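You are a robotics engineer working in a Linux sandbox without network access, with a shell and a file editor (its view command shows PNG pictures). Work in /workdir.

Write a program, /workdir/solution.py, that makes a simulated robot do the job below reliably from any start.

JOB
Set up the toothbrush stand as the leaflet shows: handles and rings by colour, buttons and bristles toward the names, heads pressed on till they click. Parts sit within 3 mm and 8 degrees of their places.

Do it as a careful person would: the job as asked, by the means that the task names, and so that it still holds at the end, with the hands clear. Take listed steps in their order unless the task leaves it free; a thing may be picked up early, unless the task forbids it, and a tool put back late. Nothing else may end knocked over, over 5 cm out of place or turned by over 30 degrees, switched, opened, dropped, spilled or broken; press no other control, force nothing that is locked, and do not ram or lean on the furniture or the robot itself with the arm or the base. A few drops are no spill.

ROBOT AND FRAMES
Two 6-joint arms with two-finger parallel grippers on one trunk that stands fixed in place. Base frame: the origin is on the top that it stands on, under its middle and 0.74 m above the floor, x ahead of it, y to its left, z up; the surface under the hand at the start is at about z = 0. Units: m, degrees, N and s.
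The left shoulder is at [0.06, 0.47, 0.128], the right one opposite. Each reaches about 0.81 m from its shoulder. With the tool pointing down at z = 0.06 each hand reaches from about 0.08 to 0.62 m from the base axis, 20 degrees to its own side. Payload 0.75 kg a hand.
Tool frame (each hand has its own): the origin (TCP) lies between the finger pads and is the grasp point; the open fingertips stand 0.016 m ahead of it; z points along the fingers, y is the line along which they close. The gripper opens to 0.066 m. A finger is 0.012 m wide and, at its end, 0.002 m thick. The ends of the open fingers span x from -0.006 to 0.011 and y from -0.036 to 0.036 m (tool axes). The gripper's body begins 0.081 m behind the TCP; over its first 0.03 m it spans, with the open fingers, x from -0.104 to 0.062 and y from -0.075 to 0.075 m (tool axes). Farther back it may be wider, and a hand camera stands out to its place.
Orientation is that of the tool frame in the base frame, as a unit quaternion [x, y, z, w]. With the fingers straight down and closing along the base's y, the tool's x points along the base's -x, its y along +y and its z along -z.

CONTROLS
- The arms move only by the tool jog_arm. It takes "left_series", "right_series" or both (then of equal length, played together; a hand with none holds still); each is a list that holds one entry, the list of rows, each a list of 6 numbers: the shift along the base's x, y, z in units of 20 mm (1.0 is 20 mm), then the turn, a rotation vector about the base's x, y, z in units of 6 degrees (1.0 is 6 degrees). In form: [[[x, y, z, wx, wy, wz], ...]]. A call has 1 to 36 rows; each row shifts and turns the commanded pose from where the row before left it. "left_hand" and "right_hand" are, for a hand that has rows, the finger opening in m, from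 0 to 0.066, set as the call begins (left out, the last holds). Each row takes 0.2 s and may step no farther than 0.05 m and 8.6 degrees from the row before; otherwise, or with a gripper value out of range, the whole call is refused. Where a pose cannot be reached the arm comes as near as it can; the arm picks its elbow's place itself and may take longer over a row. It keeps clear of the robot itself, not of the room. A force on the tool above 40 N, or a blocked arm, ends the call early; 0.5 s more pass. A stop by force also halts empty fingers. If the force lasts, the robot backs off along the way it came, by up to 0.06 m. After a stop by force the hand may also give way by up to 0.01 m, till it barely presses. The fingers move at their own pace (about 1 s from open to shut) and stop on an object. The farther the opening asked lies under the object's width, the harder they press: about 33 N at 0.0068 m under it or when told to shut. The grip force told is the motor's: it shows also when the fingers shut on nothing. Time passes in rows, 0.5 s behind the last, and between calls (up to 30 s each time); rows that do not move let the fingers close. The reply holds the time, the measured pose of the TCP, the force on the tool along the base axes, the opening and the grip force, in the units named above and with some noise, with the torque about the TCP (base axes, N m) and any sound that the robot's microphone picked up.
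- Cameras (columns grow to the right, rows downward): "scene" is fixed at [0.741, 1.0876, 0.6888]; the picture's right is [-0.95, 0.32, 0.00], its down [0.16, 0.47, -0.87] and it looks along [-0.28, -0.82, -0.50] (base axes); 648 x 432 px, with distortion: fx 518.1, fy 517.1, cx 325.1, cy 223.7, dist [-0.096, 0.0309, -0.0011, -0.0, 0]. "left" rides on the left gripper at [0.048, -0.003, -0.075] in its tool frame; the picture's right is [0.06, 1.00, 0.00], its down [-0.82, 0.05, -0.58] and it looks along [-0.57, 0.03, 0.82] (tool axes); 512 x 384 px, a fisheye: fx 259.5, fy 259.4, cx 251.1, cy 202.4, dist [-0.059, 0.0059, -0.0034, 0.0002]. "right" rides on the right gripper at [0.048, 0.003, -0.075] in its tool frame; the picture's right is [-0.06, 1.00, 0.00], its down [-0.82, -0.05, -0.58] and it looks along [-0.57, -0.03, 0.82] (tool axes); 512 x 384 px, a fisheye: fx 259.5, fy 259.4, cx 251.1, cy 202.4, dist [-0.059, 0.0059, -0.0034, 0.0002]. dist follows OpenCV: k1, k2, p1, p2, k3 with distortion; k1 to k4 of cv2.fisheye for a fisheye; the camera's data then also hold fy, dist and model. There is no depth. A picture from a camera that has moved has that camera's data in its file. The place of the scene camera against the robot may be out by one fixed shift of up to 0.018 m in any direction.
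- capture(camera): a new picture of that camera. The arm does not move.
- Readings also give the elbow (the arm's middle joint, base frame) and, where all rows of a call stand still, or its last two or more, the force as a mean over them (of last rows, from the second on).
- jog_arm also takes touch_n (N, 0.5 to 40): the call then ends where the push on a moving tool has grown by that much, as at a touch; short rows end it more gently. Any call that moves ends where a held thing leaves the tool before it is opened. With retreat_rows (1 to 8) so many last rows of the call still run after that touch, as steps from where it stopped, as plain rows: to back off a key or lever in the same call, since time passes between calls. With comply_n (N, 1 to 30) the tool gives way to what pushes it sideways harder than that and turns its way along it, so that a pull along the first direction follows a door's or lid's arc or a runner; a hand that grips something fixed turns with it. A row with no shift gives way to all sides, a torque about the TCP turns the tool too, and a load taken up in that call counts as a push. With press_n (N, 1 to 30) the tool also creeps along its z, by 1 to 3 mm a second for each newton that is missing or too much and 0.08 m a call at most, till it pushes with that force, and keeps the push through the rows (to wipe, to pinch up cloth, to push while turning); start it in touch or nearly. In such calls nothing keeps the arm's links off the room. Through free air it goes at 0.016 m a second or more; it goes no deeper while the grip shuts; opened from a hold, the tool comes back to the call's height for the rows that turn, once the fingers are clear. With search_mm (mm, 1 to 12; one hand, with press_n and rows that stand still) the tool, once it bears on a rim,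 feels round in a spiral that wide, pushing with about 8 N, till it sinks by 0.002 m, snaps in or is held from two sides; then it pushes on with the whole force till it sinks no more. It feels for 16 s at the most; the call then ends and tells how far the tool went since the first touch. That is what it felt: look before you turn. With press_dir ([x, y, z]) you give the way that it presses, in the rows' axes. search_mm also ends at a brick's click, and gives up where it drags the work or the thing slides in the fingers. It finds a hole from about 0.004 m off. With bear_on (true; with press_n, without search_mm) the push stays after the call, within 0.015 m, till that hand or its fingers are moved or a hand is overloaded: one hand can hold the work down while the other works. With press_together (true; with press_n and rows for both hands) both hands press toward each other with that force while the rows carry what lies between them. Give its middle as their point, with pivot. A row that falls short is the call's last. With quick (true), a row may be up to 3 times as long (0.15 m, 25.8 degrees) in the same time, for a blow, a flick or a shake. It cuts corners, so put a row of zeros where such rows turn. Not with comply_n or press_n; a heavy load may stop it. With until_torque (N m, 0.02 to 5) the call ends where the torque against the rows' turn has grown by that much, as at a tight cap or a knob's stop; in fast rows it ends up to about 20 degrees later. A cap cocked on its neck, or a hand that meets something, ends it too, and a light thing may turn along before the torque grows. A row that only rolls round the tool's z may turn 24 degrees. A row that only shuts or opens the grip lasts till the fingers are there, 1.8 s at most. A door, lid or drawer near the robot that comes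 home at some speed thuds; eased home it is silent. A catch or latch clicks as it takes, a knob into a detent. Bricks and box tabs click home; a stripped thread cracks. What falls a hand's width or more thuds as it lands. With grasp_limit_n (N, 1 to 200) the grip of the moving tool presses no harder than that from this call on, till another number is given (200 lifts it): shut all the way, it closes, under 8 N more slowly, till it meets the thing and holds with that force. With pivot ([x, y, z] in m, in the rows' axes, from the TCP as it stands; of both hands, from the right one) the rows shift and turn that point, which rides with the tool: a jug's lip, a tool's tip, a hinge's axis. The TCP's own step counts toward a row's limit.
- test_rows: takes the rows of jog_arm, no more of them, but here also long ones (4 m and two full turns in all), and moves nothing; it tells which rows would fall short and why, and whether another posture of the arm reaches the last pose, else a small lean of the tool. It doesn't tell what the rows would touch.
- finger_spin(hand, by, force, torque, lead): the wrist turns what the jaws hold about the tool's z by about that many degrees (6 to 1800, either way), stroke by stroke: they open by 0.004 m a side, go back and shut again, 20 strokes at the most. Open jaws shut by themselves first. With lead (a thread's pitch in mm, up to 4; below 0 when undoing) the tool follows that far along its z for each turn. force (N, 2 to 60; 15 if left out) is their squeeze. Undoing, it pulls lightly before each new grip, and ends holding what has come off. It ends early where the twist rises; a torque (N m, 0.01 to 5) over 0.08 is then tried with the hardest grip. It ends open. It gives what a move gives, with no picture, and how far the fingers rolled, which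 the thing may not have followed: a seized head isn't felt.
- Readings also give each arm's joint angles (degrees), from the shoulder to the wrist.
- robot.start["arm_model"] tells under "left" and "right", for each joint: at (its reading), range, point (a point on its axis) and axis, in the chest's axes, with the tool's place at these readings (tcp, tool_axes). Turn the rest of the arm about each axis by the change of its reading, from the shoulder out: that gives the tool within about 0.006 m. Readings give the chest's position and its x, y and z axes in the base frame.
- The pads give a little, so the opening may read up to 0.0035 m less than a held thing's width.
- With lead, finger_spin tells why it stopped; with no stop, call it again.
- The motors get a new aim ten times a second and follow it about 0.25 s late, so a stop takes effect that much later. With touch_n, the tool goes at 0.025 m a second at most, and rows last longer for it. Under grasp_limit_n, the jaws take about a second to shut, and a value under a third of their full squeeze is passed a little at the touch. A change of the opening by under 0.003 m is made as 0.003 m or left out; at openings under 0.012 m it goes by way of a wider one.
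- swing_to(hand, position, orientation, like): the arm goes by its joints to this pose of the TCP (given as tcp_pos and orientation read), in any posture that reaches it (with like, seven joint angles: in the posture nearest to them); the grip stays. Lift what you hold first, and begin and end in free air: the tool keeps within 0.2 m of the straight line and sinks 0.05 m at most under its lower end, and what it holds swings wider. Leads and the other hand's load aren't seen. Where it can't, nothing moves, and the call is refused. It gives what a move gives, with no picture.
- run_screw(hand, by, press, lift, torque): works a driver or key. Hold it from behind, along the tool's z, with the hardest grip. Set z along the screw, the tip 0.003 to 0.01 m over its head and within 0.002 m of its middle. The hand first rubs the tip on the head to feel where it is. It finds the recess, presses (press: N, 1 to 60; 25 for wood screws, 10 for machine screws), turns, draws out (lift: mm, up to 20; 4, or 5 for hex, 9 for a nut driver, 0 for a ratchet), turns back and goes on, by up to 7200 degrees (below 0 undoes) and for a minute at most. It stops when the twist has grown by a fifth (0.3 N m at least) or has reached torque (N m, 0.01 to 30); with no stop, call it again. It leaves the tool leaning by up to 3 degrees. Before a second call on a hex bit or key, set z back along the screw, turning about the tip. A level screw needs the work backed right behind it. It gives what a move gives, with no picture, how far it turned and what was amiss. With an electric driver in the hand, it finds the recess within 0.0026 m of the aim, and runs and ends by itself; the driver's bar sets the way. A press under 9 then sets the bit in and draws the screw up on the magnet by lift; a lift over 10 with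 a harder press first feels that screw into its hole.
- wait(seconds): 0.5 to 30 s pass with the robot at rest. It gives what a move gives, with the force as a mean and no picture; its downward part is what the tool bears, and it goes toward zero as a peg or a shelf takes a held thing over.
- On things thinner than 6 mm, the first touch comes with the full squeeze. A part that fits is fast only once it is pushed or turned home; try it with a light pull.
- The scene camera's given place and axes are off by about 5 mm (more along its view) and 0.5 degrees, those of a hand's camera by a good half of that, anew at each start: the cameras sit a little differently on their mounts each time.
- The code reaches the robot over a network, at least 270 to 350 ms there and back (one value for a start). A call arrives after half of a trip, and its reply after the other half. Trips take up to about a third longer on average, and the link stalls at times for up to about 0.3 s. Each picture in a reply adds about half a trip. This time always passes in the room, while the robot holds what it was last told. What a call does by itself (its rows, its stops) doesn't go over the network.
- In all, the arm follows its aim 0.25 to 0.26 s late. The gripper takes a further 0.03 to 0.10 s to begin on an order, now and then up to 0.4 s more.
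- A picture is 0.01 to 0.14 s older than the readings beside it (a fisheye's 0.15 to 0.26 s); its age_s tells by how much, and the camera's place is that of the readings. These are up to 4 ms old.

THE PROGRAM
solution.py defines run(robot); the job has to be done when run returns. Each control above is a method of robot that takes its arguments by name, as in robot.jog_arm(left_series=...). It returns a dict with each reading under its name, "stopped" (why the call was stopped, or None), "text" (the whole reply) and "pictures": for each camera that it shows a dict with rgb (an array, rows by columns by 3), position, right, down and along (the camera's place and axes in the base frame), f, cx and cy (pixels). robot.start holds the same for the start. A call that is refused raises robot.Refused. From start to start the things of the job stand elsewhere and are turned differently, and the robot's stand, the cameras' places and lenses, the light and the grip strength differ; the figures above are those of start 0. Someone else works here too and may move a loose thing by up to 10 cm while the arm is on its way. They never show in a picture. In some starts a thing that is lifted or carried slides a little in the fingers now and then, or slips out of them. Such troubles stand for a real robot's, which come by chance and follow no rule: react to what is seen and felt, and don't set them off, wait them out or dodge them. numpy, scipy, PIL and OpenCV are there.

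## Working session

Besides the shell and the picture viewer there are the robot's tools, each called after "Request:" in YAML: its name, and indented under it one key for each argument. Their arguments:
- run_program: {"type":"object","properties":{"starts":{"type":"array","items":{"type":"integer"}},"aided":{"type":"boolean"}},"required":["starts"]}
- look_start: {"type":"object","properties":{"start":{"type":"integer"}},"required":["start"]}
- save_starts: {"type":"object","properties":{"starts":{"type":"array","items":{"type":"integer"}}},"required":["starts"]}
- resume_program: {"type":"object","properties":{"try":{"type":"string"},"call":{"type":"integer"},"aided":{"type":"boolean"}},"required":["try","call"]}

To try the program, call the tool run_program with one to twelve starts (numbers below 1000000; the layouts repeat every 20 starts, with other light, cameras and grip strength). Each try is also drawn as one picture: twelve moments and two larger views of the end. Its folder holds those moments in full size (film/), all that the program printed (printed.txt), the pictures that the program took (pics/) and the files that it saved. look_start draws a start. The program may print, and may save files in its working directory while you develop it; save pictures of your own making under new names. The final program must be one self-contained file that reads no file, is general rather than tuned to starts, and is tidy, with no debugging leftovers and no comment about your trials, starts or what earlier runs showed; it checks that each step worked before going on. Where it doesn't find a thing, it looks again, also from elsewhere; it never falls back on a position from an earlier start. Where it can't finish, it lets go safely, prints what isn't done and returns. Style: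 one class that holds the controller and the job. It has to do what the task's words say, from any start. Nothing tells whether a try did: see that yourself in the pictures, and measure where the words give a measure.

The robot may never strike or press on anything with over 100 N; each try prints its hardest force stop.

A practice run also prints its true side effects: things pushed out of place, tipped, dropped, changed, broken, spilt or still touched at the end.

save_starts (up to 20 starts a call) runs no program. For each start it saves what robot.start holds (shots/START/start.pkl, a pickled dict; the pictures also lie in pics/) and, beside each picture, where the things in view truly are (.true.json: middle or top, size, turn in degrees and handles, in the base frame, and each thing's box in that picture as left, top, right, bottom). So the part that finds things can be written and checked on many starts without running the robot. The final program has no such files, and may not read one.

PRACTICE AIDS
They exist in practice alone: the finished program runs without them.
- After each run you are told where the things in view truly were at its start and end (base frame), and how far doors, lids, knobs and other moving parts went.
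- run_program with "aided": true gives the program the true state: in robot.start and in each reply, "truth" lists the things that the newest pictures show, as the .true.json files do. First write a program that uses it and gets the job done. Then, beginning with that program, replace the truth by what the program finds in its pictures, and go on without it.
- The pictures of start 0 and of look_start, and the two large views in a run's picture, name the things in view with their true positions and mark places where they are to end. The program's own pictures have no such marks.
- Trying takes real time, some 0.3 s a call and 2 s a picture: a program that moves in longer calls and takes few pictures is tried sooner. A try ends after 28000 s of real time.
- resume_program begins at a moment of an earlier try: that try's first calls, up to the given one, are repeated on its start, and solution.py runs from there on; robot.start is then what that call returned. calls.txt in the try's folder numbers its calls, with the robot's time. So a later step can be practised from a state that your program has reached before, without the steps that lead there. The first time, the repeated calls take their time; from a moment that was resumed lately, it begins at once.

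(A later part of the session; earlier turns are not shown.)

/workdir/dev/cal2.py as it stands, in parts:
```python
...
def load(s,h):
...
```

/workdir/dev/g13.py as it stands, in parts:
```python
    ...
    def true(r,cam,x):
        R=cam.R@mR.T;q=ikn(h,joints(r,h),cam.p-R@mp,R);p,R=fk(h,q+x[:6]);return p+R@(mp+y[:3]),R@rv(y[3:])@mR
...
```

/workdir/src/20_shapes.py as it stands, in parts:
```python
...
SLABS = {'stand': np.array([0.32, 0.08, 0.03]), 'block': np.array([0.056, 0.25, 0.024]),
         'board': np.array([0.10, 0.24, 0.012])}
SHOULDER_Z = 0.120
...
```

```bash
cd /workdir && cat src/30_filter.py
```

```text
# ---------------------------------------------------------------- the controller and the job

OFFSETS, FLEX, MOUNT, WANDER = slice(0, 6), slice(6, 9), slice(9, 15), slice(15, 21)
FLEXING = [1, 2, 4]
WANDER_SPREAD = np.array([0.0004] * 3 + [0.15 * DEG] * 3)
ARM_SPREAD = np.r_[np.array([1.5, 0.8, 0.8, 3, 2.5, 1.5]) * DEG, np.array([0.05, 0.2, 0.4]) * DEG,
                   [0.004] * 3, [0.35 * DEG] * 3, WANDER_SPREAD]
SAG = np.array([0, 0.13, 0.16, 0.6, 0.5, 0]) * DEG
FRICTION = np.array([0.29, 0.1, 0.45, 0.08, 0.1, 0.36]) * DEG
FRICTION_PER_LOAD = np.array([0, 0.075, 0, 0.2, 0, 0]) * DEG
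OPEN = 0.066


class ToothbrushJob:
    """Holds the robot, what is known of the table, and the steps of the job.

    One Kalman filter holds the poses of all things together with what is wrong in the readings of
    the arms and in the places of the cameras. Every picture is fitted with the known outlines and
    fed to it, so the arms grow more exact as the work goes on.
    """

    def __init__(self, robot):
        self.robot = robot
        self.reading = robot.start
        self.covariance = np.zeros((0, 0))
        self.things = []
        self.arms = {hand: self.new_arm(hand) for hand in HANDS}
        self.scene = Record(error=np.zeros(6), slot=self.new_slot([0.009] * 3 + [0.6 * DEG] * 3))

    # ------------------------------------------------------------ the filter

    def new_slot(self, spread):
        n = len(self.covariance)
        self.covariance = np.pad(self.covariance, (0, len(spread)))
        self.covariance[n:, n:] = np.diag(np.square(spread))
        return slice(n, n + len(spread))

    def new_arm(self, hand):
        read = self.read_pose(hand)
        return Record(error=np.zeros(21), slot=self.new_slot(ARM_SPREAD), q=self.read_joints(hand),
                      mount=inverse(read) @ self.given_pose(self.robot.start['pictures'][hand]),
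                      aim=shifted(read, 0.004 * UP), trim=np.zeros(6), slack=np.zeros(6), stiction=np.ones(6),
                      opening=self.reading[hand + '_gripper_width'], pictured=None, load=None)

    def new_thing(self, kind, T, spread, colour=None):
        thing = Record(kind=kind, colour=colour, T=T, hand=None, done=False, slot=self.new_slot(spread),
                       name=f'{colour} {kind}' if colour else kind)
        self.things.append(thing)
        return thing

    def reset(self, thing, T, spread, hand=None):
        """Gives a thing a new pose; that of a held thing is kept in the tool's frame."""
        thing.T, thing.hand = T, hand
        self.covariance[thing.slot, :] = self.covariance[:, thing.slot] = 0
        self.loosen(thing, spread)

    def loosen(self, thing, spread):
        self.covariance[thing.slot, thing.slot] += np.diag(np.square(spread))

    def correct(self, H, miss):
        """Takes in measurements that are scaled to a spread of one."""
        PH = self.covariance @ H.T
        gain = np.linalg.solve(H @ PH + np.eye(len(miss)), PH.T).T
        step = gain @ miss
        self.covariance = self.covariance - gain @ PH.T
        self.covariance = (self.covariance + self.covariance.T) / 2
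        for owner in (*self.arms.values(), self.scene):
            owner.error = owner.error + step[owner.slot]
        for thing in self.things:
            thing.T = nudged(thing.T, step[thing.slot])

    def joint_error(self, hand, q):
        error = self.arms[hand].error
        total = error[OFFSETS].copy()
        total[FLEXING] += error[FLEX] * self.flex_load(hand, q)
        return total

    @staticmethod
    def flex_load(hand, q):
        return weight_torque(hand, q)[FLEXING] - [8.0, 4.3, 0.0]

    def true_joints(self, hand):
        q = self.arms[hand].q
        return q + self.joint_error(hand, q)

    def tool(self, hand, q=None):
        """Where the tool truly is."""
        arm = self.arms[hand]
        q = arm.q if q is None else q
        return nudged(forward(hand, q + self.joint_error(hand, q)), arm.error[WANDER])

    def tool_slope(self, hand):
        """How the tool's true pose changes with the filter's state."""
        arm = self.arms[hand]
        J = jacobian(hand, self.true_joints(hand))
        slope = np.zeros((6, len(self.covariance)))
        slope[:, arm.slot] = np.hstack([J, J[:, FLEXING] * self.flex_load(hand, arm.q), np.zeros((6, 6)), np.eye(6)])
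        return slope

    def where(self, thing):
        return self.tool(thing.hand) @ thing.T if thing.hand else thing.T

    def thing_slope(self, thing):
        slope = np.zeros((6, len(self.covariance)))
        if thing.hand:
            tool = self.tool(thing.hand)
            slope = lever(tool[:3, :3] @ thing.T[:3, 3]) @ self.tool_slope(thing.hand)
        if thing.slot:
            slope[:, thing.slot] = np.kron(np.eye(2), tool[:3, :3]) if thing.hand else np.eye(6)
        return slope

    def aim_view(self, view):
        """Sets the view's pose from the filter and returns how it changes with the state."""
        if view.name == 'scene':
            view.T = nudged(view.given, self.scene.error)
            slope = np.zeros((6, len(self.covariance)))
            slope[:, self.scene.slot] = np.eye(6)
            return slope
        arm, tool = self.arms[view.name], self.tool(view.name)
        view.T = tool @ nudged(arm.mount, arm.error[MOUNT])
        slope = lever(view.T[:3, 3] - tool[:3, 3]) @ self.tool_slope(view.name)
        slope[:, arm.slot][:, MOUNT] = np.kron(np.eye(2), tool[:3, :3])
        return slope

    def seeming_slope(self, view, thing):
        """How the pose in which a view shows a thing changes with the state."""
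        camera = self.aim_view(view)
        return self.thing_slope(thing) - lever(self.where(thing)[:3, 3] - view.T[:3, 3]) @ camera

    # ------------------------------------------------------------ readings and pictures

    def read_pose(self, hand):
        return pose(self.reading[hand + '_tcp_pos'], Rotation.from_quat(self.reading[hand + '_orientation']).as_matrix())

    def read_joints(self, hand):
        q = np.array(self.reading[hand + '_joint angles'])[[0, 1, 3, 4, 5, 6]] * JOINT_SIGNS[hand] * DEG
        weight = np.array([1e4] * 3 + [1e3] * 3)
        A = np.vstack([jacobian(hand, q) * weight[:, None], 2e3 * np.eye(6)])
        miss = np.r_[gap(forward(hand, q), self.read_pose(hand)) * weight, np.zeros(6)]
        return q + np.linalg.lstsq(A, miss, rcond=None)[0]

    def take_reading(self, reply):
        self.reading = reply
        for hand, arm in self.arms.items():
            arm.q, arm.opening = self.read_joints(hand), reply[hand + '_gripper_width']

    @staticmethod
    def given_pose(picture):
        axes = np.array([picture['right'], picture['down'], picture['along']], float).T
        return pose(picture['position'], Rotation.from_matrix(axes).as_matrix())

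    def capture(self, camera):
        return self.new_view(camera, self.robot.capture(camera=camera)['pictures'][camera])

    def new_view(self, camera, picture):
        view = Record(name=camera, image=np.asarray(picture['rgb'], np.float32), given=self.given_pose(picture),
                      focal=np.array([picture['f'], picture.get('fy', picture['f'])]),
                      centre=np.array([picture['cx'], picture['cy']]), fisheye=picture.get('model') == 'fisheye',
                      dist=np.array(picture.get('dist', np.zeros(5)), float))
        if camera in self.arms:
            arm = self.arms[camera]
            arm.q = joints_near(camera, view.given @ inverse(arm.mount), arm.q, 0.01)
            kept = 0 if arm.pictured is None else np.exp(-np.linalg.norm(arm.q - arm.pictured) / 0.4 - 0.02)
            wander = np.arange(len(self.covariance))[arm.slot][WANDER]
            arm.error[WANDER] *= kept
            self.covariance[wander, :] *= kept
            self.covariance[:, wander] *= kept
            self.covariance[wander, wander] += (1 - kept ** 2) * WANDER_SPREAD ** 2
            arm.pictured = arm.q
        self.aim_view(view)
        view.blocked = self.robot_mask(view)
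        return view

    def robot_mask(self, view):
        """Pixels that show the robot or nothing."""
        mask = np.zeros(view.image.shape[:2], np.uint8)
        mask[:2] = mask[-2:] = mask[:, :2] = mask[:, -2:] = 1
        balls = [POST_BALLS] + [self.robot_balls(hand) for hand in HANDS if hand != view.name]
        self.draw_balls(mask, view, np.vstack(balls))
        if view.name in self.arms:
            tool = self.tool(view.name)
            for hull in FINGER_HULLS:
                for side in (-1, 1):
                    corners = carry(tool, (hull + [0, self.arms[view.name].opening / 2, 0]) * [1, side, 1])
                    self.draw_hull(mask, view, corners)
            rim = cv2.blur(view.image.max(2), (5, 5)) < 12
            count, labels = cv2.connectedComponents(rim.astype(np.uint8))
            mask |= rim & np.isin(labels, labels[[0, 0, -1, -1], [0, -1, 0, -1]])
        return cv2.dilate(mask, np.ones((5, 5), np.uint8))

    @staticmethod
    def draw_hull(mask, view, corners):
        t = np.linspace(0, 1, 4)[:, None, None, None]
        uv = project(view, (corners[:, None] * t + corners * (1 - t)).reshape(-1, 3))
        cv2.fillConvexPoly(mask, cv2.convexHull(np.round(uv * 8).astype(np.int32)), 1, shift=3)

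    @staticmethod
    def draw_balls(mask, view, balls):
        local = carry(inverse(view.T), balls[:, :3])
        distance = np.linalg.norm(local, axis=1)
        ahead = local[:, 2] > (0.15 if view.fisheye else 0.6) * distance
        for uv, radius in zip(pixels(view, local[ahead]), balls[ahead, 3] / distance[ahead] * view.focal[0]):
            cv2.circle(mask, (int(uv[0] * 8), int(uv[1] * 8)), int(min(radius, 400) * 8.6), 1, -1, shift=3)

    def robot_balls(self, hand):
        balls = tool_balls(self.arms[hand].opening)
        links = arm_balls(hand, self.true_joints(hand))
        base = np.array([[0, 0, -0.09, 0.075], [0, 0, -0.04, 0.062], [0, 0, 0, 0.055], [-0.13, 0, -0.1, 0.065]])
        return np.vstack([np.c_[carry(self.tool(hand), balls[:, :3]), balls[:, 3]],
                          np.c_[links, np.full(len(links), 0.035)], base + np.r_[SHOULDER[hand], 0]])

    def balls_of(self, thing):
        balls = PART_BALLS[thing.kind]
        return np.c_[carry(self.where(thing), balls[:, :3]), balls[:, 3]]

    def hidden_mask(self, view, thing):
        """Pixels where something may stand in front of this thing."""
        mask, eye = view.blocked.copy(), view.T[:3, 3]
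        far = np.linalg.norm((self.where(thing)[:3, 3] - eye)[:2])
        for other in self.things:
            if other is not thing and other.kind in PART_BALLS:
                if thing.kind in SLABS or np.linalg.norm((self.where(other)[:3, 3] - eye)[:2]) < far - 0.015:
                    self.draw_balls(mask, view, self.balls_of(other))
        return mask

    # ------------------------------------------------------------ fitting outlines

    def fit(self, view, thing, T, prior, start=None):
        """Fits a thing's outline to the edges in a view, from near pose T whose covariance is prior."""
        blocked = self.hidden_mask(view, thing) if thing.slot else np.zeros_like(view.blocked)
        firm = np.zeros((7, 7))
        firm[:6, :6], firm[6, 6] = np.linalg.inv(prior + 1e-10 * np.eye(6)), 0.2 ** -2
        x = np.r_[np.zeros(6) if start is None else start, 0]
        for reach in (7, 5, 4, 3, 2, 2):
            now = nudged(T, x[:6])
            eye = carry(inverse(now), view.T[:3, 3])
            if thing.slot:
                step = 2.5 * np.linalg.norm(eye) / view.focal[0]
                points, along, outward, kinds = outline(thing.kind, eye, step)
            else:
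                points, along, outward, kinds = finger_outline(self.arms[thing.hand].opening)
            points, along, outward = carry(now, points), along @ now[:3, :3].T, outward @ now[:3, :3].T
            uv = project(view, points)
            slope = (project(view, points[:, None] + 1e-5 * np.eye(3)) - uv[:, None]) / 1e-5
            normals = unit(np.einsum('ni,nij->nj', along, slope)[:, ::-1] * [1, -1])
            pull = np.einsum('nij,nj->ni', slope, normals)
            sign = np.where((pull * outward).sum(1) < 0, -1, 1)[:, None]
            shown = (sample(1 - blocked.astype(np.float32), uv) > 0.9) & self.exposed(thing, points, view.T[:3, 3])
            if shown.sum() < 12:
                return None
            uv, normals, pull, kinds = uv[shown], (normals * sign)[shown], (pull * sign)[shown], kinds[shown]
            J = np.c_[pull, np.cross(points[shown] - now[:3, 3], pull), kinds > 0]
            miss, strength = find_edges(view.image, uv, normals, reach, (kinds == 3) * 1.0 - (kinds == 2))
            miss = miss - x[6] * J[:, 6]
            trust = np.clip(strength / 8 - 0.25, 0, 1) / 0.4 ** 2
            step = np.zeros(7)
            for _ in range(4):
                weight = trust / (1 + ((miss - J @ step) / (0.25 * reach)) ** 2) ** 2
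                step = np.linalg.solve(J.T @ (J * weight[:, None]) + firm, J.T @ (weight * miss) - firm @ x)
            x = x + step
        miss = miss - J @ step
        info = J.T @ (J * weight[:, None])
        pulled = J.T @ (weight * (miss + J @ x))
        grow = info[:6, 6] / (info[6, 6] + firm[6, 6])
        good = (np.abs(miss) < 0.8) & (strength > 3)
        return Record(nudge=x[:6], info=info[:6, :6] - np.outer(grow, info[6, :6]), pull=pulled[:6] - grow * pulled[6],
                      support=good.mean(), count=good.sum(), uv=uv + normals * miss[:, None], good=good)

    def exposed(self, thing, points, eye):
        """Which of these points of a thing are not sunk in a slab or hidden behind its edge."""
        free = np.ones(len(points), bool)
        for slab in self.things if thing.kind in PROFILES else ():
            if slab.kind in SLABS:
                top = SLABS[slab.kind][2]
                low = points[:, 2] < top - 0.0015
                through = points + (eye - points) * ((top - points[:, 2]) / np.maximum(eye[2] - points[:, 2], 1e-3))[:, None]
                for place in (points, through):
                    free &= ~(low & (np.abs(carry(inverse(slab.T), place)[:, :2]) < SLABS[slab.kind][:2] / 2).all(1))
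        return free

    def absorb(self, view, thing, fit, limit=None):
        """Feeds a fit to the filter, unless it is more at odds with it than limit."""
        slope = self.seeming_slope(view, thing)
        size = 0.02 * np.linalg.norm(fit.nudge[:3]) + 0.003 * np.linalg.norm(fit.nudge[3:])
        distance = np.linalg.norm(self.where(thing)[:3, 3] - view.T[:3, 3])
        floor = np.square([0.0001 + 0.0004 * distance + size] * 3 + [0.06 * DEG + 5 * size] * 3)
        soften = np.linalg.inv(np.eye(6) + fit.info * floor)
        scale = np.array([1e-3] * 3 + [1e-2] * 3)
        values, vectors = np.linalg.eigh(soften @ fit.info * np.outer(scale, scale))
        root, vectors = np.sqrt(values[values > 1e-4]), vectors[:, values > 1e-4]
        H, miss = (vectors * root).T / scale @ slope, vectors.T @ (soften @ fit.pull * scale) / root
        fit.odds = miss @ np.linalg.solve(H @ self.covariance @ H.T + np.eye(len(miss)), miss)
        if limit and fit.odds > limit:
            return False
        self.correct(H, miss)
        self.aim_view(view)
        return True

    def fit_fingers(self, view):
        """Finds how the camera sits on its hand from the edges of the fingers."""
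        fingers = Record(kind='fingers', hand=view.name, T=np.eye(4), slot=None)
        slope = self.seeming_slope(view, fingers)
        prior, tool = slope @ self.covariance @ slope.T, self.tool(view.name)
        unsure = np.trace(prior[:3, :3]) > 0.002 ** 2
        starts = [np.r_[tool[:3, :3] @ [x, y, z], 0, 0, 0] for x in (-0.004, 0, 0.004) for y in (-0.004, 0, 0.004)
                  for z in (-0.005, 0, 0.005)] if unsure else [None]
        fits = [fit for fit in (self.fit(view, fingers, tool, prior, start) for start in starts) if fit]
        best = max(fits, key=lambda fit: fit.count, default=None)
        found = bool(best) and best.support > 0.7 and self.absorb(view, fingers, best, 60)
        view.blocked = self.robot_mask(view)
        return found
```

```bash
cd /workdir && cat src/50_motion.py dev/aid.py dev/exp1.py
```

```text
    # ------------------------------------------------------------ keeping clear

    def clearance(self, hand, q, opening, load=None, skip=(), apart=False):
        """The least distance from the arm in postures q to anything else.

        load is (kind, pose in the tool's frame) of what it carries. With apart, the fingertips'
        distance from the table and the slabs is left to the caller's choice of grasp.
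        """
        q = np.atleast_2d(q)
        balls = tool_balls(opening)
        tips = np.flatnonzero(balls[:, 2] > -0.02) if apart else []
        if load:
            balls = np.vstack([balls, np.c_[carry(load[1], PART_BALLS[load[0]][:, :3]), PART_BALLS[load[0]][:, 3]]])
        links = arm_balls(hand, q)
        points = np.concatenate([carry(forward(hand, q), balls[:, :3]), links], 1)
        radii = np.r_[balls[:, 3], np.full(links.shape[1], 0.035)]
        ground = points[..., 2].copy()
        others = [POST_BALLS, self.robot_balls(HANDS[hand == 'left']) + [0, 0, 0, 0.01]]
        room = np.full(ground.shape, 1.0)
        for thing in self.things:
            if any(thing is skipped for skipped in skip) or thing.hand == hand:
                continue
            if thing.kind in SLABS:
                ground = np.minimum(ground, box_distance(points, thing.T, SLABS[thing.kind] * [0.5, 0.5, 1]))
            elif thing.kind == 'leaflet':
                board = pose(LEAFLET.mean(0), about(0, np.arctan2(0.265, 0.1415)))
                room = np.minimum(room, box_distance(points, thing.T @ board, [0.215, 0.155, 0.008]))
                room = np.minimum(room, box_distance(points, thing.T, [0.21, 0.097, 0.004]))
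            else:
                others.append(self.balls_of(thing))
        ground[:, tips] += 0.006
        room = np.minimum(np.minimum(room, ground), ball_distance(points, np.vstack(others)))
        own = np.vstack([self.robot_balls(hand)[-4:]])
        tool = points[:, :len(balls)]
        upper = np.linalg.norm(tool[:, :, None] - links[:, None, :5], axis=-1).min(-1) - 0.035
        plate = np.hypot(np.maximum(np.linalg.norm(tool[..., :2] - SHOULDER[hand][:2], axis=-1) - 0.105, 0),
                         np.maximum(tool[..., 2] - 0.012, 0))
        room[:, :len(balls)] = np.min([room[:, :len(balls)], ball_distance(tool, own), upper, plate], 0)
        return np.nan_to_num((room - radii).min(1), nan=-1)

    @staticmethod
    def ease(q):
        """How far postures are from the joints' ends, the stretched arm and the straight wrist."""
        low = np.maximum(JOINT_RANGE[0] + 6 * DEG, np.array([-180, -180, 24, -180, 14, -180]) * DEG)
        high = JOINT_RANGE[1] - np.array([6, 5, 8, 6, 6, 6]) * DEG
        return np.nan_to_num(np.minimum(q - low, high - q).min(-1), nan=-1)

    def load_of(self, hand):
        thing = self.arms[hand].load
        return (thing.kind, thing.T) if thing else None

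    def route(self, hand, goal):
        """Postures that lead from here to the posture goal through free air."""
        start, opening, load = self.true_joints(hand), self.arms[hand].opening, self.load_of(hand)
        ends = self.clearance(hand, [start, goal], opening, load)
        weights = np.array([0.5, 0.5, 0.35, 0.12, 0.15, 0.06])

        def through(corners):
            legs = [np.linspace(a, b, int(np.linalg.norm((b - a) * weights) / 0.012) + 2)[1:]
                    for a, b in zip([start] + corners, corners + [goal])]
            return np.vstack(legs)

        def shortfall(path):
            gone = np.cumsum(np.linalg.norm(np.diff(np.vstack([start, path]), axis=0) * weights, axis=1))
            wanted = np.minimum(np.minimum(ends[0] - 0.003 + 0.15 * gone, ends[1] - 0.003 + 0.15 * (gone[-1] - gone)), 0.03)
            return (wanted - self.clearance(hand, path, opening, load)).max()

        def raised(q, lift):
            for inward in (0, 0.4, 0.8, 1.2):
                T = forward(hand, q)
                back = unit((SHOULDER[hand] - T[:3, 3]) * [1, 1, 0])
                above = backward(hand, shifted(T, lift * (UP + inward * back)))
                if self.ease(above) > -4 * DEG:
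                    return [above]
            return []

        options = [raised(start, a) * (a > 0) + raised(goal, b) * (b > 0) for a, b in (
            (0, 0), (0.05, 0), (0, 0.05), (0.05, 0.05), (0.12, 0.05), (0.05, 0.12), (0.12, 0.12), (0.2, 0.1),
            (0.1, 0.2), (0.2, 0.2), (0.28, 0.28))]
        random = np.random.default_rng(0)
        for _ in range(150):
            middle = start + (goal - start) * random.uniform(0, 1, 6)
            middle[1:3] = random.uniform([-50, 45], [15, 100]) * DEG
            middle[4] = random.uniform(30, 100) * DEG
            options.append(raised(start, random.uniform(0.02, 0.15)) + [middle] + raised(goal, random.uniform(0.02, 0.15)))
        best = (0.012, None)
        for corners in options:
            path = through(corners)
            lacking = shortfall(path)
            if lacking <= 0:
                return path
            if lacking < best[0] and self.clearance(hand, path, opening, load).min() > min(0.006, ends.min() - 0.003):
                best = (lacking, path)
        if best[1] is None:
            raise Setback('no free way for the ' + hand + ' arm')
        return best[1]

    # ------------------------------------------------------------ moving

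    def lead(self, hand, q):
        """How far the command must lie from posture q against its weight, and against friction."""
        torque = weight_torque(hand, q)
        return -SAG * torque, self.arms[hand].stiction * (FRICTION + FRICTION_PER_LOAD * np.abs(torque))

    def send(self, hand, aims, pace=0.04, rest=2, **options):
        """Plays commanded poses as rows, no row longer than pace."""
        arm, rows = self.arms[hand], []
        for aim in aims:
            d = gap(arm.aim, aim)
            n = int(max(np.linalg.norm(d[:3]) / pace, np.linalg.norm(d[3:]) / (8 * DEG))) + 1
            rows += [(d / n / np.array([0.02] * 3 + [6 * DEG] * 3)).tolist()] * n
            arm.aim = aim
        rows += [[0.0] * 6] * rest
        for i in range(0, len(rows), 36):
            self.take_reading(self.robot.jog_arm(**{hand + '_series': [rows[i:i + 36]]}, **options))
            if self.reading['stopped']:
                arm.aim, arm.slack = self.read_pose(hand), np.zeros(6)
                return False
        return True

    def follow(self, hand, path, pace=0.04, touching=False, push=np.zeros(6), **options):
        """Leads the joints along true postures, making up for their sag and their friction.

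        push is a further offset of the command. Unless the tool is touching something, what the
        joints then fall short by is learnt for the next move.
        """
        arm = self.arms[hand]
        before, old_slack = arm.q, arm.slack
        last, slack, aims = arm.q, arm.slack, []
        for true in path:
            q = true - self.joint_error(hand, true)
            sag, friction = self.lead(hand, q)
            moving = np.abs(q - last) > 0.015 * DEG
            slack = np.where(moving, np.sign(q - last), slack)
            command = q + sag + friction * slack + arm.trim + push
            aims.append(forward(hand, command))
            last = np.where(moving, q, last)
        if not self.send(hand, aims, pace, **options):
            raise Setback(f'the {hand} arm was stopped: {self.reading["stopped"]}')
        arm.slack = slack
        if not touching:
            short = q - arm.q
            if np.abs(short).max() > 8 * DEG:
                arm.aim, arm.trim = shifted(self.read_pose(hand), 0.004 * UP), np.zeros(6)
                raise Setback(f'the {hand} arm did not arrive')
            reversed_ = (slack * old_slack < 0) & (np.abs(q - before).max() < 6 * DEG)
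            lesson = np.clip(short * slack / (2 * friction), -0.25, 0.25)
            arm.stiction = np.clip(arm.stiction * (1 + 0.4 * lesson * reversed_), 0.4, 1.8)
            arm.trim = arm.trim + short + (friction - self.lead(hand, q)[1]) * slack

    def posture_for(self, hand, T):
        """The true posture near the present one that puts the tool at T."""
        return joints_near(hand, nudged(T, -self.arms[hand].error[WANDER]), self.true_joints(hand))

    def line(self, hand, T, step=0.004, **options):
        """Moves the tool straight to T."""
        here = self.tool(hand)
        d = gap(here, T)
        n = int(max(np.linalg.norm(d[:3]) / step, np.linalg.norm(d[3:]) / (2 * DEG))) + 1
        parts = np.r_[0.1 / n, np.arange(1, n + 1) / n] if n > 1 else [1.0]
        self.follow(hand, [self.posture_for(hand, nudged(here, d * part)) for part in parts], **options)

    def settle(self, hand, T, point=PAD, tolerance=0.0004, tries=5):
        """Brings the tool to T, till the given point of it is level with its place within tolerance."""
        for _ in range(tries):
            miss = carry(T, point) - carry(self.tool(hand), point)
            if np.linalg.norm(miss * [1, 1, 0.5]) < tolerance and np.linalg.norm(gap(self.tool(hand), T)[3:]) < 0.8 * DEG:
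                return True
            self.line(hand, T)
        return False

    def travel(self, hand, T):
        goal = backward(hand, T)
        if self.ease(goal) < -5 * DEG:
            raise Setback(f'out of the {hand} arm\'s reach')
        self.go_to_posture(hand, goal)

    def go_to_posture(self, hand, goal):
        path = self.route(hand, goal)
        keep = np.unique(np.r_[np.arange(1, len(path), 2), len(path) - 2, len(path) - 1].clip(0))
        self.follow(hand, path[keep], rest=3)

    def fingers(self, hand, opening, force=200):
        self.send(hand, [], rest=6, grasp_limit_n=force, **{hand + '_hand': float(np.clip(opening, 0, OPEN))})


# ================= development only =================
import pickle, sys, time
np.set_printoptions(precision=4, suppress=True, linewidth=170)
class Tap:
    def __init__(s, robot):
        s.r = robot; s.start = robot.start; s.Refused = robot.Refused; s.log = []; s.truth = {}; s.note(robot.start); s.tag = ''
    def note(s, r):
        s.last_truth = r.get('truth', [])
    def __getattr__(s, name):
        def f(**kw):
            r = getattr(s.r, name)(**kw); s.log.append((name, kw, r, s.tag))
            if 'truth' in r: s.note(r)
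            if name == 'jog_arm':
                extra = [l for l in r['text'].split('\n') if not l.startswith(('clock', 'left_', 'right_', 'chest', 'left joints allow', 'right joints allow', 'stops so far'))]
                if extra: LOG('   TEXT', len(s.log), extra)
            return r
        return f
_logf = open('trace.txt', 'w')
def LOG(*a):
    print(*a, file=_logf, flush=True)
KIND = {'stand': 'stand', 'handle block': 'block', 'peg board': 'board', 'leaflet': 'leaflet', 'brush handle': 'handle', 'marker ring': 'ring', 'brush head': 'head', 'rinse cup': 'cup'}
def kind_of(t):
    return next((v for k, v in KIND.items() if t['name'].endswith(k)), None)
def from_truth(job, truth):
    for t in truth:
        k = kind_of(t)
        if not k: continue
        c = np.array(t['centre']); c[2] = t['foot_top_z'][0]; T = upright(c, t['yaw'] * DEG)
        if k == 'head': T = T @ pose([0, 0.0025, 0])
        job.new_thing(k, T, [.0005, .0005, .0001, .001, .001, .006], t['name'].split()[0] if k in ('handle', 'ring') else None)
    kinds = [t.kind for t in job.things]
    if 'block' not in kinds:
        H = [t for t in job.things if t.kind == 'handle']; P = np.array([t.T[:3, 3] for t in H]); d = np.linalg.svd(P - P.mean(0))[2][0]
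        job.new_thing('block', upright(P.mean(0) * [1, 1, 0], np.arctan2(d[1], d[0]) + np.pi / 2), [.002] * 6)
    if 'board' not in kinds:
        H = [t for t in job.things if t.kind == 'head']; P = np.array([t.T[:3, 3] for t in H])
        job.new_thing('board', upright(P.mean(0) * [1, 1, 0], yaw_of(H[0].T)) @ pose([-0.028, 0, 0]), [.002] * 6)
def tr(job, name, near=None):
    L = [t for t in job.robot.last_truth if name in t['name']]
    if near is not None: L = sorted(L, key=lambda t: np.linalg.norm(np.array(t['centre']) - near))[:1]
    return [(t['centre'], t['yaw'], t['tilt'], t['foot_top_z']) for t in L]
def get(job, kind, colour=None): return next(t for t in job.things if t.kind == kind and (colour is None or t.colour == colour))
def see_stand(job, v):
    st = get(job, 'stand'); S = job.seeming_slope(v, st); prior = S @ job.covariance @ S.T
    starts = [None] if np.trace(prior[:3, :3]) < .003 ** 2 else [np.r_[x, y, 0, 0, 0, 0] for x in np.arange(-.024, .025, .008) for y in np.arange(-.024, .025, .008)]
    F = [f for f in (job.fit(v, st, st.T, prior, s) for s in starts) if f]
    if not F: return
    f = max(F, key=lambda f: f.count); ok = f.support > .7 and f.count > 60 and job.absorb(v, st, f, 80)
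    LOG('stand', v.name, f.count, round(f.support, 2), f.nudge * [1e3, 1e3, 1e3, 57, 57, 57], ok and round(f.odds))
def snap(job, h, tag, stand=True):
    job.robot.tag = tag; v = job.capture(h)
    if h != 'scene' and stand: see_stand(job, v)
    job.shots.append(dict(tag=tag, cam=h, n=len(job.robot.log), image=v.image.astype(np.uint8), T=v.T, focal=v.focal, centre=v.centre, dist=v.dist, fisheye=v.fisheye, tool=job.tool(h) if h != 'scene' else None, opening=job.arms[h].opening if h != 'scene' else None, truth=job.robot.last_truth, things=[(t.name, job.where(t)) for t in job.things]))
    return v
def park(job, h): job.go_to_posture(h, np.array([0, -35, 95, 0, 90, 0]) * DEG)
def calibrate(job, h):
    v = job.new_view(h, job.robot.start['pictures'][h]) if job.arms[h].pictured is None and False else job.capture(h)
    LOG('fingers', job.fit_fingers(v), job.arms[h].error[MOUNT])
    c = get(job, 'stand').T[:3, 3]; az = np.arctan2(*(c - SHOULDER[h])[1::-1])
    for da, pitch, back, z in ((0, 10, .1, .2), (40, 25, .08, .16), (-40, 25, .08, .16), (0, 45, .12, .13), (80, 0, .03, .14), (-80, 0, .03, .14), (0, -10, 0, .12)):
        R = hand_axes(az + da * DEG, pitch * DEG); T = pose(c - back * about(2, az + da * DEG)[:, 0] + z * UP, R); q = backward(h, T)
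        if job.ease(q) < 0 or job.clearance(h, q, OPEN)[0] < .03: continue
        job.travel(h, T); v = snap(job, h, 'cal'); job.fit_fingers(v)
    LOG(h, job.arms[h].error[OFFSETS] / DEG, job.arms[h].error[MOUNT])
def grasp_pose(az, pitch, height, depth):
    R = hand_axes(az, pitch); return pose(height * UP - R @ (PAD - depth * UP), R)
def say(job, h, what, T=None):
    r = job.reading
    LOG(len(job.robot.log), what, 'miss' if T is not None else '', (gap(T, job.tool(h)) * [1e3, 1e3, 1e3, 57, 57, 57]).round(1) if T is not None else '', 'F', r[h + '_ft_force'], 'w', r[h + '_gripper_width'], r[h + '_finger_force'])
def choose(job, h, thing, goal, height, depth, opening, pitches, azs=None, free=False, hover=.04):
    best = None
    for pitch in pitches:
        for az in (np.arange(0, 360, 15) if azs is None else azs):
            G = grasp_pose(az * DEG, pitch * DEG, height, depth)
            q = backward(h, np.array([thing.T @ G, shifted(thing.T @ G, hover * UP)]))
            if job.ease(q).min() < 0: continue
            c0 = job.clearance(h, q, opening, skip=[thing], apart=True).min()
            for spin in (np.arange(0, 360, 30) if free else [0]):
                g = goal @ upright([0, 0, 0], spin * DEG); q2 = backward(h, np.array([g @ G, shifted(g @ G, hover * UP)]))
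                if job.ease(q2).min() < 0: continue
                c = min(c0, job.clearance(h, q2, opening, skip=[thing], apart=True).min())
                s = min(c, .012) * 100 - abs(pitch - pitches[0]) / 60 - abs(q2[0, 5]) * .1 - abs(q[0, 5]) * .05
                if c > .002 and (best is None or s > best[0]): best = (s, G, g, az, pitch, c)
    LOG('chosen', thing.name, best and best[3:]); return best[1:3]
def pick(job, h, thing, G, opening, hover=.04, lift=.04, force=200):
    job.fingers(h, opening); T = thing.T @ G
    job.travel(h, shifted(T, hover * UP)); job.settle(h, shifted(T, hover * UP), tries=2); snap(job, h, 'above ' + thing.name, False)
    job.line(h, T); say(job, h, 'down', T); job.settle(h, T); say(job, h, 'settled', T); snap(job, h, 'at ' + thing.name, False)
    job.fingers(h, 0, force); say(job, h, 'shut', T); snap(job, h, 'shut ' + thing.name, False); LOG(tr(job, thing.name if thing.colour is None else thing.colour, thing.T[:3, 3]))
    job.reset(thing, inverse(job.tool(h)) @ thing.T, [.0005] * 3 + [.01] * 3, h); job.arms[h].load = thing
    for k in (.005, .01, .02, lift):
        job.line(h, shifted(T, k * UP), touching=True); say(job, h, 'lift %g' % k, shifted(T, k * UP))
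    snap(job, h, 'lifted ' + thing.name, False); LOG(tr(job, thing.name if thing.colour is None else thing.colour, job.where(thing)[:3, 3]), job.where(thing)[:3, 3])
def let_go(job, h, thing, opening, up=.05):
    T = job.where(thing); job.fingers(h, opening); job.reset(thing, T, [.001] * 3 + [.02] * 3); job.arms[h].load = None
    job.line(h, shifted(job.tool(h), up * UP), touching=True)
def lower(job, h, thing, goal, heights, name, pic=()):
    for z in heights:
        T = shifted(goal, z * UP) @ inverse(thing.T); job.line(h, T, step=.002, touching=True); say(job, h, 'lower %g' % z, T)
        if z in pic: snap(job, h, 'lower ' + thing.name); LOG(tr(job, name, job.where(thing)[:3, 3]), job.where(thing)[:3, 3])
def hover_at(job, h, thing, goal, z, name):
    job.travel(h, shifted(goal, (z + .012) * UP) @ inverse(thing.T)); snap(job, h, 'over ' + thing.name)
    for _ in range(2):
        T = shifted(goal, z * UP) @ inverse(thing.T); job.settle(h, T, thing.T[:3, 3]); say(job, h, 'hover', T); snap(job, h, 'hover ' + thing.name)
    LOG(tr(job, name, job.where(thing)[:3, 3]), job.where(thing)[:3, 3], goal[:3, 3])
def run(robot):
    robot = Tap(robot); job = ToothbrushJob(robot); job.shots = []; from_truth(job, robot.start['truth'])
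    try:
        st = get(job, 'stand'); hh = 'right' if get(job, 'handle').T[1, 3] < 0 else 'left'; oh = HANDS[hh == 'left']
        park(job, 'left'); park(job, 'right'); snap(job, 'scene', 'scene')
        calibrate(job, hh)
        for i, pitches in ((3, [0, 15, 30]), (1, [30, 45])):
            th = get(job, 'handle', COLOURS[i]); goal = st.T @ pose([HOLE_X[i], 0, HOLE_FLOOR]); nm = COLOURS[i] + ' brush'
            G, goal = choose(job, hh, th, goal, .088, .004, .05, pitches)
            pick(job, hh, th, G, .05, hover=.06)
            hover_at(job, hh, th, goal, .028, nm)
            lower(job, hh, th, goal, [.025, .022, .019, .014, .008, .003, 0, -.003], nm, (.019, -.003))
            let_go(job, hh, th, .05, .06); snap(job, hh, 'placed'); LOG(tr(job, nm), goal[:3, 3]); job.reset(th, goal, [.0005] * 3 + [.01] * 3)
        park(job, hh); calibrate(job, oh); h = oh
        for i, pitches in ((3, [0, 15, 30]), (1, [30, 45])):
            th = get(job, 'ring', COLOURS[i]); goal = st.T @ pose([HOLE_X[i], 0, HOLE_FLOOR + SHOULDER_Z]); nm = COLOURS[i] + ' marker'
            G, goal = choose(job, h, th, goal, .005, .004 if pitches[0] == 0 else .002, .032, pitches, free=True)
            pick(job, h, th, G, .032)
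            hover_at(job, h, th, goal, .034, nm)
            lower(job, h, th, goal, [.028, .02, .013, .010, .007, .004, .001, -.002], nm, (.02, .01, -.002))
            let_go(job, h, th, .032); snap(job, h, 'placed'); LOG(tr(job, nm), goal[:3, 3]); job.reset(th, goal, [.0005] * 3 + [.01] * 3)
        heads = sorted([t for t in job.things if t.kind == 'head'], key=lambda t: -t.T[0, 3])
        for th, i, pitches, height in ((heads[0], 3, [0, 15, 30], .066), (heads[1], 1, [45, 30], .025)):
            goal = st.T @ pose([HOLE_X[i], 0, HOLE_FLOOR + HEAD_SEAT]); nm = 'fresh'
            G, goal = choose(job, h, th, goal, height, .004, .036, pitches, azs=[90, 270] if height > .05 else None)
            pick(job, h, th, G, .036, hover=.05)
            hover_at(job, h, th, goal, .026, nm)
            lower(job, h, th, goal, [.022, .019, .016, .012, .008, .004, .001, -.002, -.005, -.009, -.014, -.02, -.026], nm, (.016, .001, -.026))
            job.line(h, job.tool(h), touching=True)
            let_go(job, h, th, .036, .06); snap(job, h, 'placed'); LOG(tr(job, nm, goal[:3, 3]), goal[:3, 3]); job.reset(th, goal, [.0005] * 3 + [.01] * 3)
    except Exception:
        import traceback; LOG(traceback.format_exc()); print(traceback.format_exc()[-600:])
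    pickle.dump(dict(shots=job.shots), open('log.pkl', 'wb'))
```

```bash
cd /workdir && sed -i "s/'board': np.array(\[0.10, 0.24, 0.012\])/'board': np.array([0.11, 0.25, 0.012])/" src/20_shapes.py && cat > dev/build.sh <<'E'
#!/bin/bash
# usage: dev/build.sh [extra files]  -> solution.py
cd /workdir && cat src/*.py "$@" > solution.py && python3 -c "import ast;ast.parse(open('solution.py').read())" && wc -l solution.py
E
chmod +x dev/build.sh && dev/build.sh dev/aid.py dev/exp1.py && python3 - <<'E'
import pickle,json,glob
s=pickle.load(open('/workdir/shots/11/start.pkl','rb'))
print(s.keys())
for t in json.load(open(glob.glob('/workdir/shots/11/pics/*scene*.true.json')[0])) if isinstance(json.load(open(glob.glob('/workdir/shots/11/pics/*scene*.true.json')[0])),list) else json.load(open(glob.glob('/workdir/shots/11/pics/*scene*.true.json')[0])).items(): print(t)
E
```

```text
1053 solution.py
dict_keys(['stopped', 'text', 'clock', 'left_tcp_pos', 'left_orientation', 'left_ft_force', 'left_ft_torque', 'left_gripper_width', 'left_finger_force', 'left_joint angles', 'left_elbow', 'right_tcp_pos', 'right_orientation', 'right_ft_force', 'right_ft_torque', 'right_gripper_width', 'right_finger_force', 'right_joint angles', 'right_elbow', 'chest position', 'chest axes', 'pictures', 'arm_model'])
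('time_s', 0.0)
('things', [{'name': 'toothbrush stand', 'centre': [0.171, -0.017, 0.015], 'size': [0.32, 0.08, 0.03], 'yaw': -96.0, 'tilt': 0, 'foot_top_z': [0.0, 0.03], 'box': [243, 201, 357, 302]}, {'name': 'teal brush handle', 'centre': [0.174, 0.231, 0.08], 'size': [0.028, 0.028, 0.148], 'yaw': -122.0, 'tilt': 0, 'foot_top_z': [0.006, 0.154], 'box': [219, 281, 236, 322]}, {'name': 'teal marker ring', 'centre': [0.12, -0.278, 0.016], 'size': [0.018, 0.018, 0.008], 'yaw': -90.0, 'tilt': 0, 'foot_top_z': [0.012, 0.02], 'box': [374, 192, 381, 199]}, {'name': 'blue brush handle', 'centre': [0.06, 0.268, 0.08], 'size': [0.028, 0.028, 0.148], 'yaw': -99.0, 'tilt': 0, 'foot_top_z': [0.006, 0.154], 'box': [248, 324, 268, 364]}, {'name': 'blue marker ring', 'centre': [0.27, -0.091, 0.004], 'size': [0.018, 0.018, 0.008], 'yaw': -166.0, 'tilt': 0, 'foot_top_z': [0.0, 0.008], 'box': [288, 212, 295, 219]}, {'name': 'pink brush handle', 'centre': [0.231, 0.212, 0.08], 'size': [0.028, 0.028, 0.148], 'yaw': -114.0, 'tilt': 0, 'foot_top_z': [0.006, 0.154], 'box': [206, 261, 222, 303]}, {'name': 'pink marker ring', 'centre': [0.174, -0.223, 0.004], 'size': [0.018, 0.018, 0.008], 'yaw': -54.0, 'tilt': 0, 'foot_top_z': [0.0, 0.008], 'box': [346, 199, 353, 205]}, {'name': 'yellow brush handle', 'centre': [0.117, 0.25, 0.08], 'size': [0.028, 0.028, 0.148], 'yaw': -92.0, 'tilt': 0, 'foot_top_z': [0.006, 0.154], 'box': [234, 301, 251, 342]}, {'name': 'yellow marker ring', 'centre': [0.299, -0.204, 0.004], 'size': [0.018, 0.018, 0.008], 'yaw': 170.0, 'tilt': 0, 'foot_top_z': [0.0, 0.008], 'box': [305, 185, 311, 191]}, {'name': 'green rinse cup', 'centre': [0.242, -0.455, 0.038], 'size': [0.054, 0.053, 0.075], 'yaw': 162.0, 'tilt': 0, 'foot_top_z': [0.0, 0.075], 'box': [365, 125, 384, 155]},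 {'name': 'fresh brush head', 'centre': [0.058, -0.333, 0.052], 'size': [0.013, 0.018, 0.08], 'yaw': -90.0, 'tilt': 0, 'foot_top_z': [0.012, 0.092], 'box': [407, 171, 413, 181]}, {'name': 'fresh brush head', 'centre': [0.118, -0.333, 0.052], 'size': [0.013, 0.018, 0.08], 'yaw': -90.0, 'tilt': 0, 'foot_top_z': [0.012, 0.092], 'box': [385, 162, 395, 187]}, {'name': 'fresh brush head', 'centre': [0.178, -0.333, 0.052], 'size': [0.013, 0.018, 0.08], 'yaw': -90.0, 'tilt': 0, 'foot_top_z': [0.012, 0.092], 'box': [367, 154, 375, 179]}, {'name': 'fresh brush head', 'centre': [0.238, -0.333, 0.052], 'size': [0.013, 0.018, 0.08], 'yaw': -90.0, 'tilt': 0, 'foot_top_z': [0.012, 0.092], 'box': [349, 146, 356, 170]}, {'name': 'peg board', 'centre': [0.15, -0.305, 0.014], 'size': [0.11, 0.25, 0.028], 'yaw': -90.0, 'tilt': 0, 'foot_top_z': [0.0, 0.028], 'box': [325, 160, 422, 212]}, {'name': 'leaflet', 'centre': [0.451, -0.096, 0.133], 'size': [0.42, 0.193, 0.265], 'yaw': -93.0, 'tilt': 0, 'foot_top_z': [0.0, 0.265], 'box': [142, 67, 316, 250]}])
```

Request:
look_start:
  start: 11

```text
clock: 0.0
left_tcp_pos: [0.3957, 0.4683, 0.2658]
left_orientation: [0.0, 1.0, 0.002, -0.01]
left_ft_force: [0.1, 0.0, -0.3]
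left_ft_torque: [-0.05, -0.02, -0.02]
left_gripper_width: 0.066
left_finger_force: 0.0
left_joint angles: [0.4, -3.4, 0.0, 86.8, -0.2, 97.8, 0.3]
left_elbow: [0.1019, 0.4699, 0.4311]
right_tcp_pos: [0.2684, -0.4014, 0.2721]
right_orientation: [0.0, 1.0, -0.004, -0.008]
right_ft_force: [0.0, 0.0, 0.0]
right_ft_torque: [0.02, 0.0, 0.01]
right_gripper_width: 0.066
right_finger_force: 0.0
right_joint angles: [18.3, -25.1, 0.0, 106.1, -0.1, 100.1, 18.2]
right_elbow: [-0.01, -0.4929, 0.4248]
chest position: [0.0001, 0.0001, 0.128]
chest axes: [[1.0, 0.0, 0.0], [0.0, 1.0, 0.0], [0.0, 0.0, 1.0]]
pictures: runs/005_start11/pics/000_scene.png, runs/005_start11/pics/000_right.png, runs/005_start11/pics/000_left.png
```

View /workdir/runs/005_start11/pics/000_scene.png

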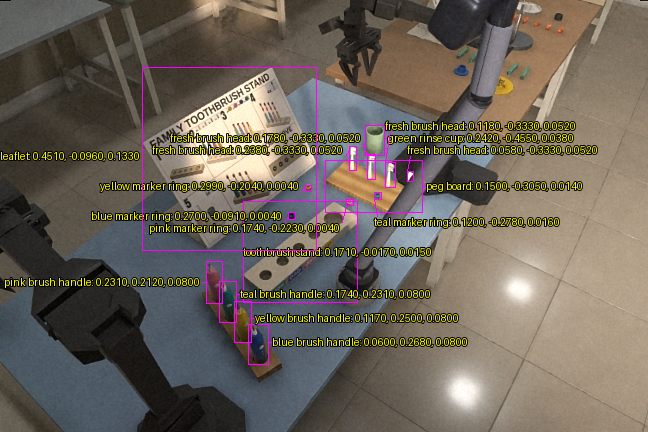

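Request:
run_program:
  starts: [11]
  aided: true

```text
start 11: the program ran to its end; ended at 148 s after 63 calls; force stops 0; side effects: none; picture: runs/006_start11/film.png
truly, at the start (base frame, m): toothbrush stand middle [0.171, -0.017, 0.015], turned -96.0 degrees; teal brush handle middle [0.174, 0.231, 0.08], turned -122.0 degrees; teal marker ring middle [0.12, -0.278, 0.016], turned -90.0 degrees; blue brush handle middle [0.06, 0.268, 0.08], turned -99.0 degrees; blue marker ring middle [0.27, -0.091, 0.004], turned -166.0 degrees; pink brush handle middle [0.231, 0.212, 0.08], turned -114.0 degrees; pink marker ring middle [0.174, -0.223, 0.004], turned -54.0 degrees; yellow brush handle middle [0.117, 0.25, 0.08], turned -92.0 degrees; yellow marker ring middle [0.299, -0.204, 0.004], turned 170.0 degrees; green rinse cup middle [0.242, -0.455, 0.038], turned 162.0 degrees; fresh brush head middle [0.058, -0.333, 0.052], turned -90.0 degrees; fresh brush head middle [0.118, -0.333, 0.052], turned -90.0 degrees; fresh brush head middle [0.178, -0.333, 0.052], turned -90.0 degrees; fresh brush head middle [0.238, -0.333, 0.052], turned -90.0 degrees; peg board middle [0.15, -0.305, 0.014], turned -90.0 degrees; leaflet middle [0.451, -0.096, 0.133], turned -93.0 degrees
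truly, at the end (base frame, m): toothbrush stand middle [0.171, -0.017, 0.015], turned -96.0 degrees; teal brush handle middle [0.174, 0.231, 0.08], turned -122.0 degrees; teal marker ring middle [0.12, -0.278, 0.016], turned -90.0 degrees; blue brush handle middle [0.06, 0.268, 0.08], turned -99.0 degrees; blue marker ring middle [0.27, -0.091, 0.004], turned -166.0 degrees; pink brush handle middle [0.231, 0.212, 0.08], turned -114.0 degrees; pink marker ring middle [0.174, -0.223, 0.004], turned -54.0 degrees; yellow brush handle middle [0.275, -0.007, 0.013], turned 4.0 degrees; yellow marker ring middle [0.299, -0.204, 0.004], turned 170.0 degrees; green rinse cup middle [0.242, -0.455, 0.038], turned 162.0 degrees; fresh brush head middle [0.058, -0.333, 0.052], turned -90.0 degrees; fresh brush head middle [0.118, -0.333, 0.052], turned -90.0 degrees; fresh brush head middle [0.178, -0.333, 0.052], turned -90.0 degrees; fresh brush head middle [0.238, -0.333, 0.052], turned -90.0 degrees; handle block middle [0.146, 0.24, 0.012], turned -108.0 degrees; peg board middle [0.15, -0.305, 0.014], turned -90.0 degrees
 + thing.name, False)
    ~~~~~~~~~~^^^^^^^^^^^^^^^^^^^^^^^^^^^
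  File "solution.py", line 905, in travel
    self.go_to_posture(hand, goal)
    ~~~~~~~~~~~~~~~~~~^^^^^^^^^^^^
  File "solution.py", line 910, in go_to_posture
    self.follow(hand, path[keep], rest=3)
    ~~~~~~~~~~~^^^^^^^^^^^^^^^^^^^^^^^^^^
  File "solution.py", line 868, in follow
    raise Setback(f'the {hand} arm was stopped: {self.reading["stopped"]}')
<run_path>.Setback: the left arm was stopped: stopped in row 6 (left hand): the arm was blocked (upper arm on something outside); the commanded pose is now the measured one
```

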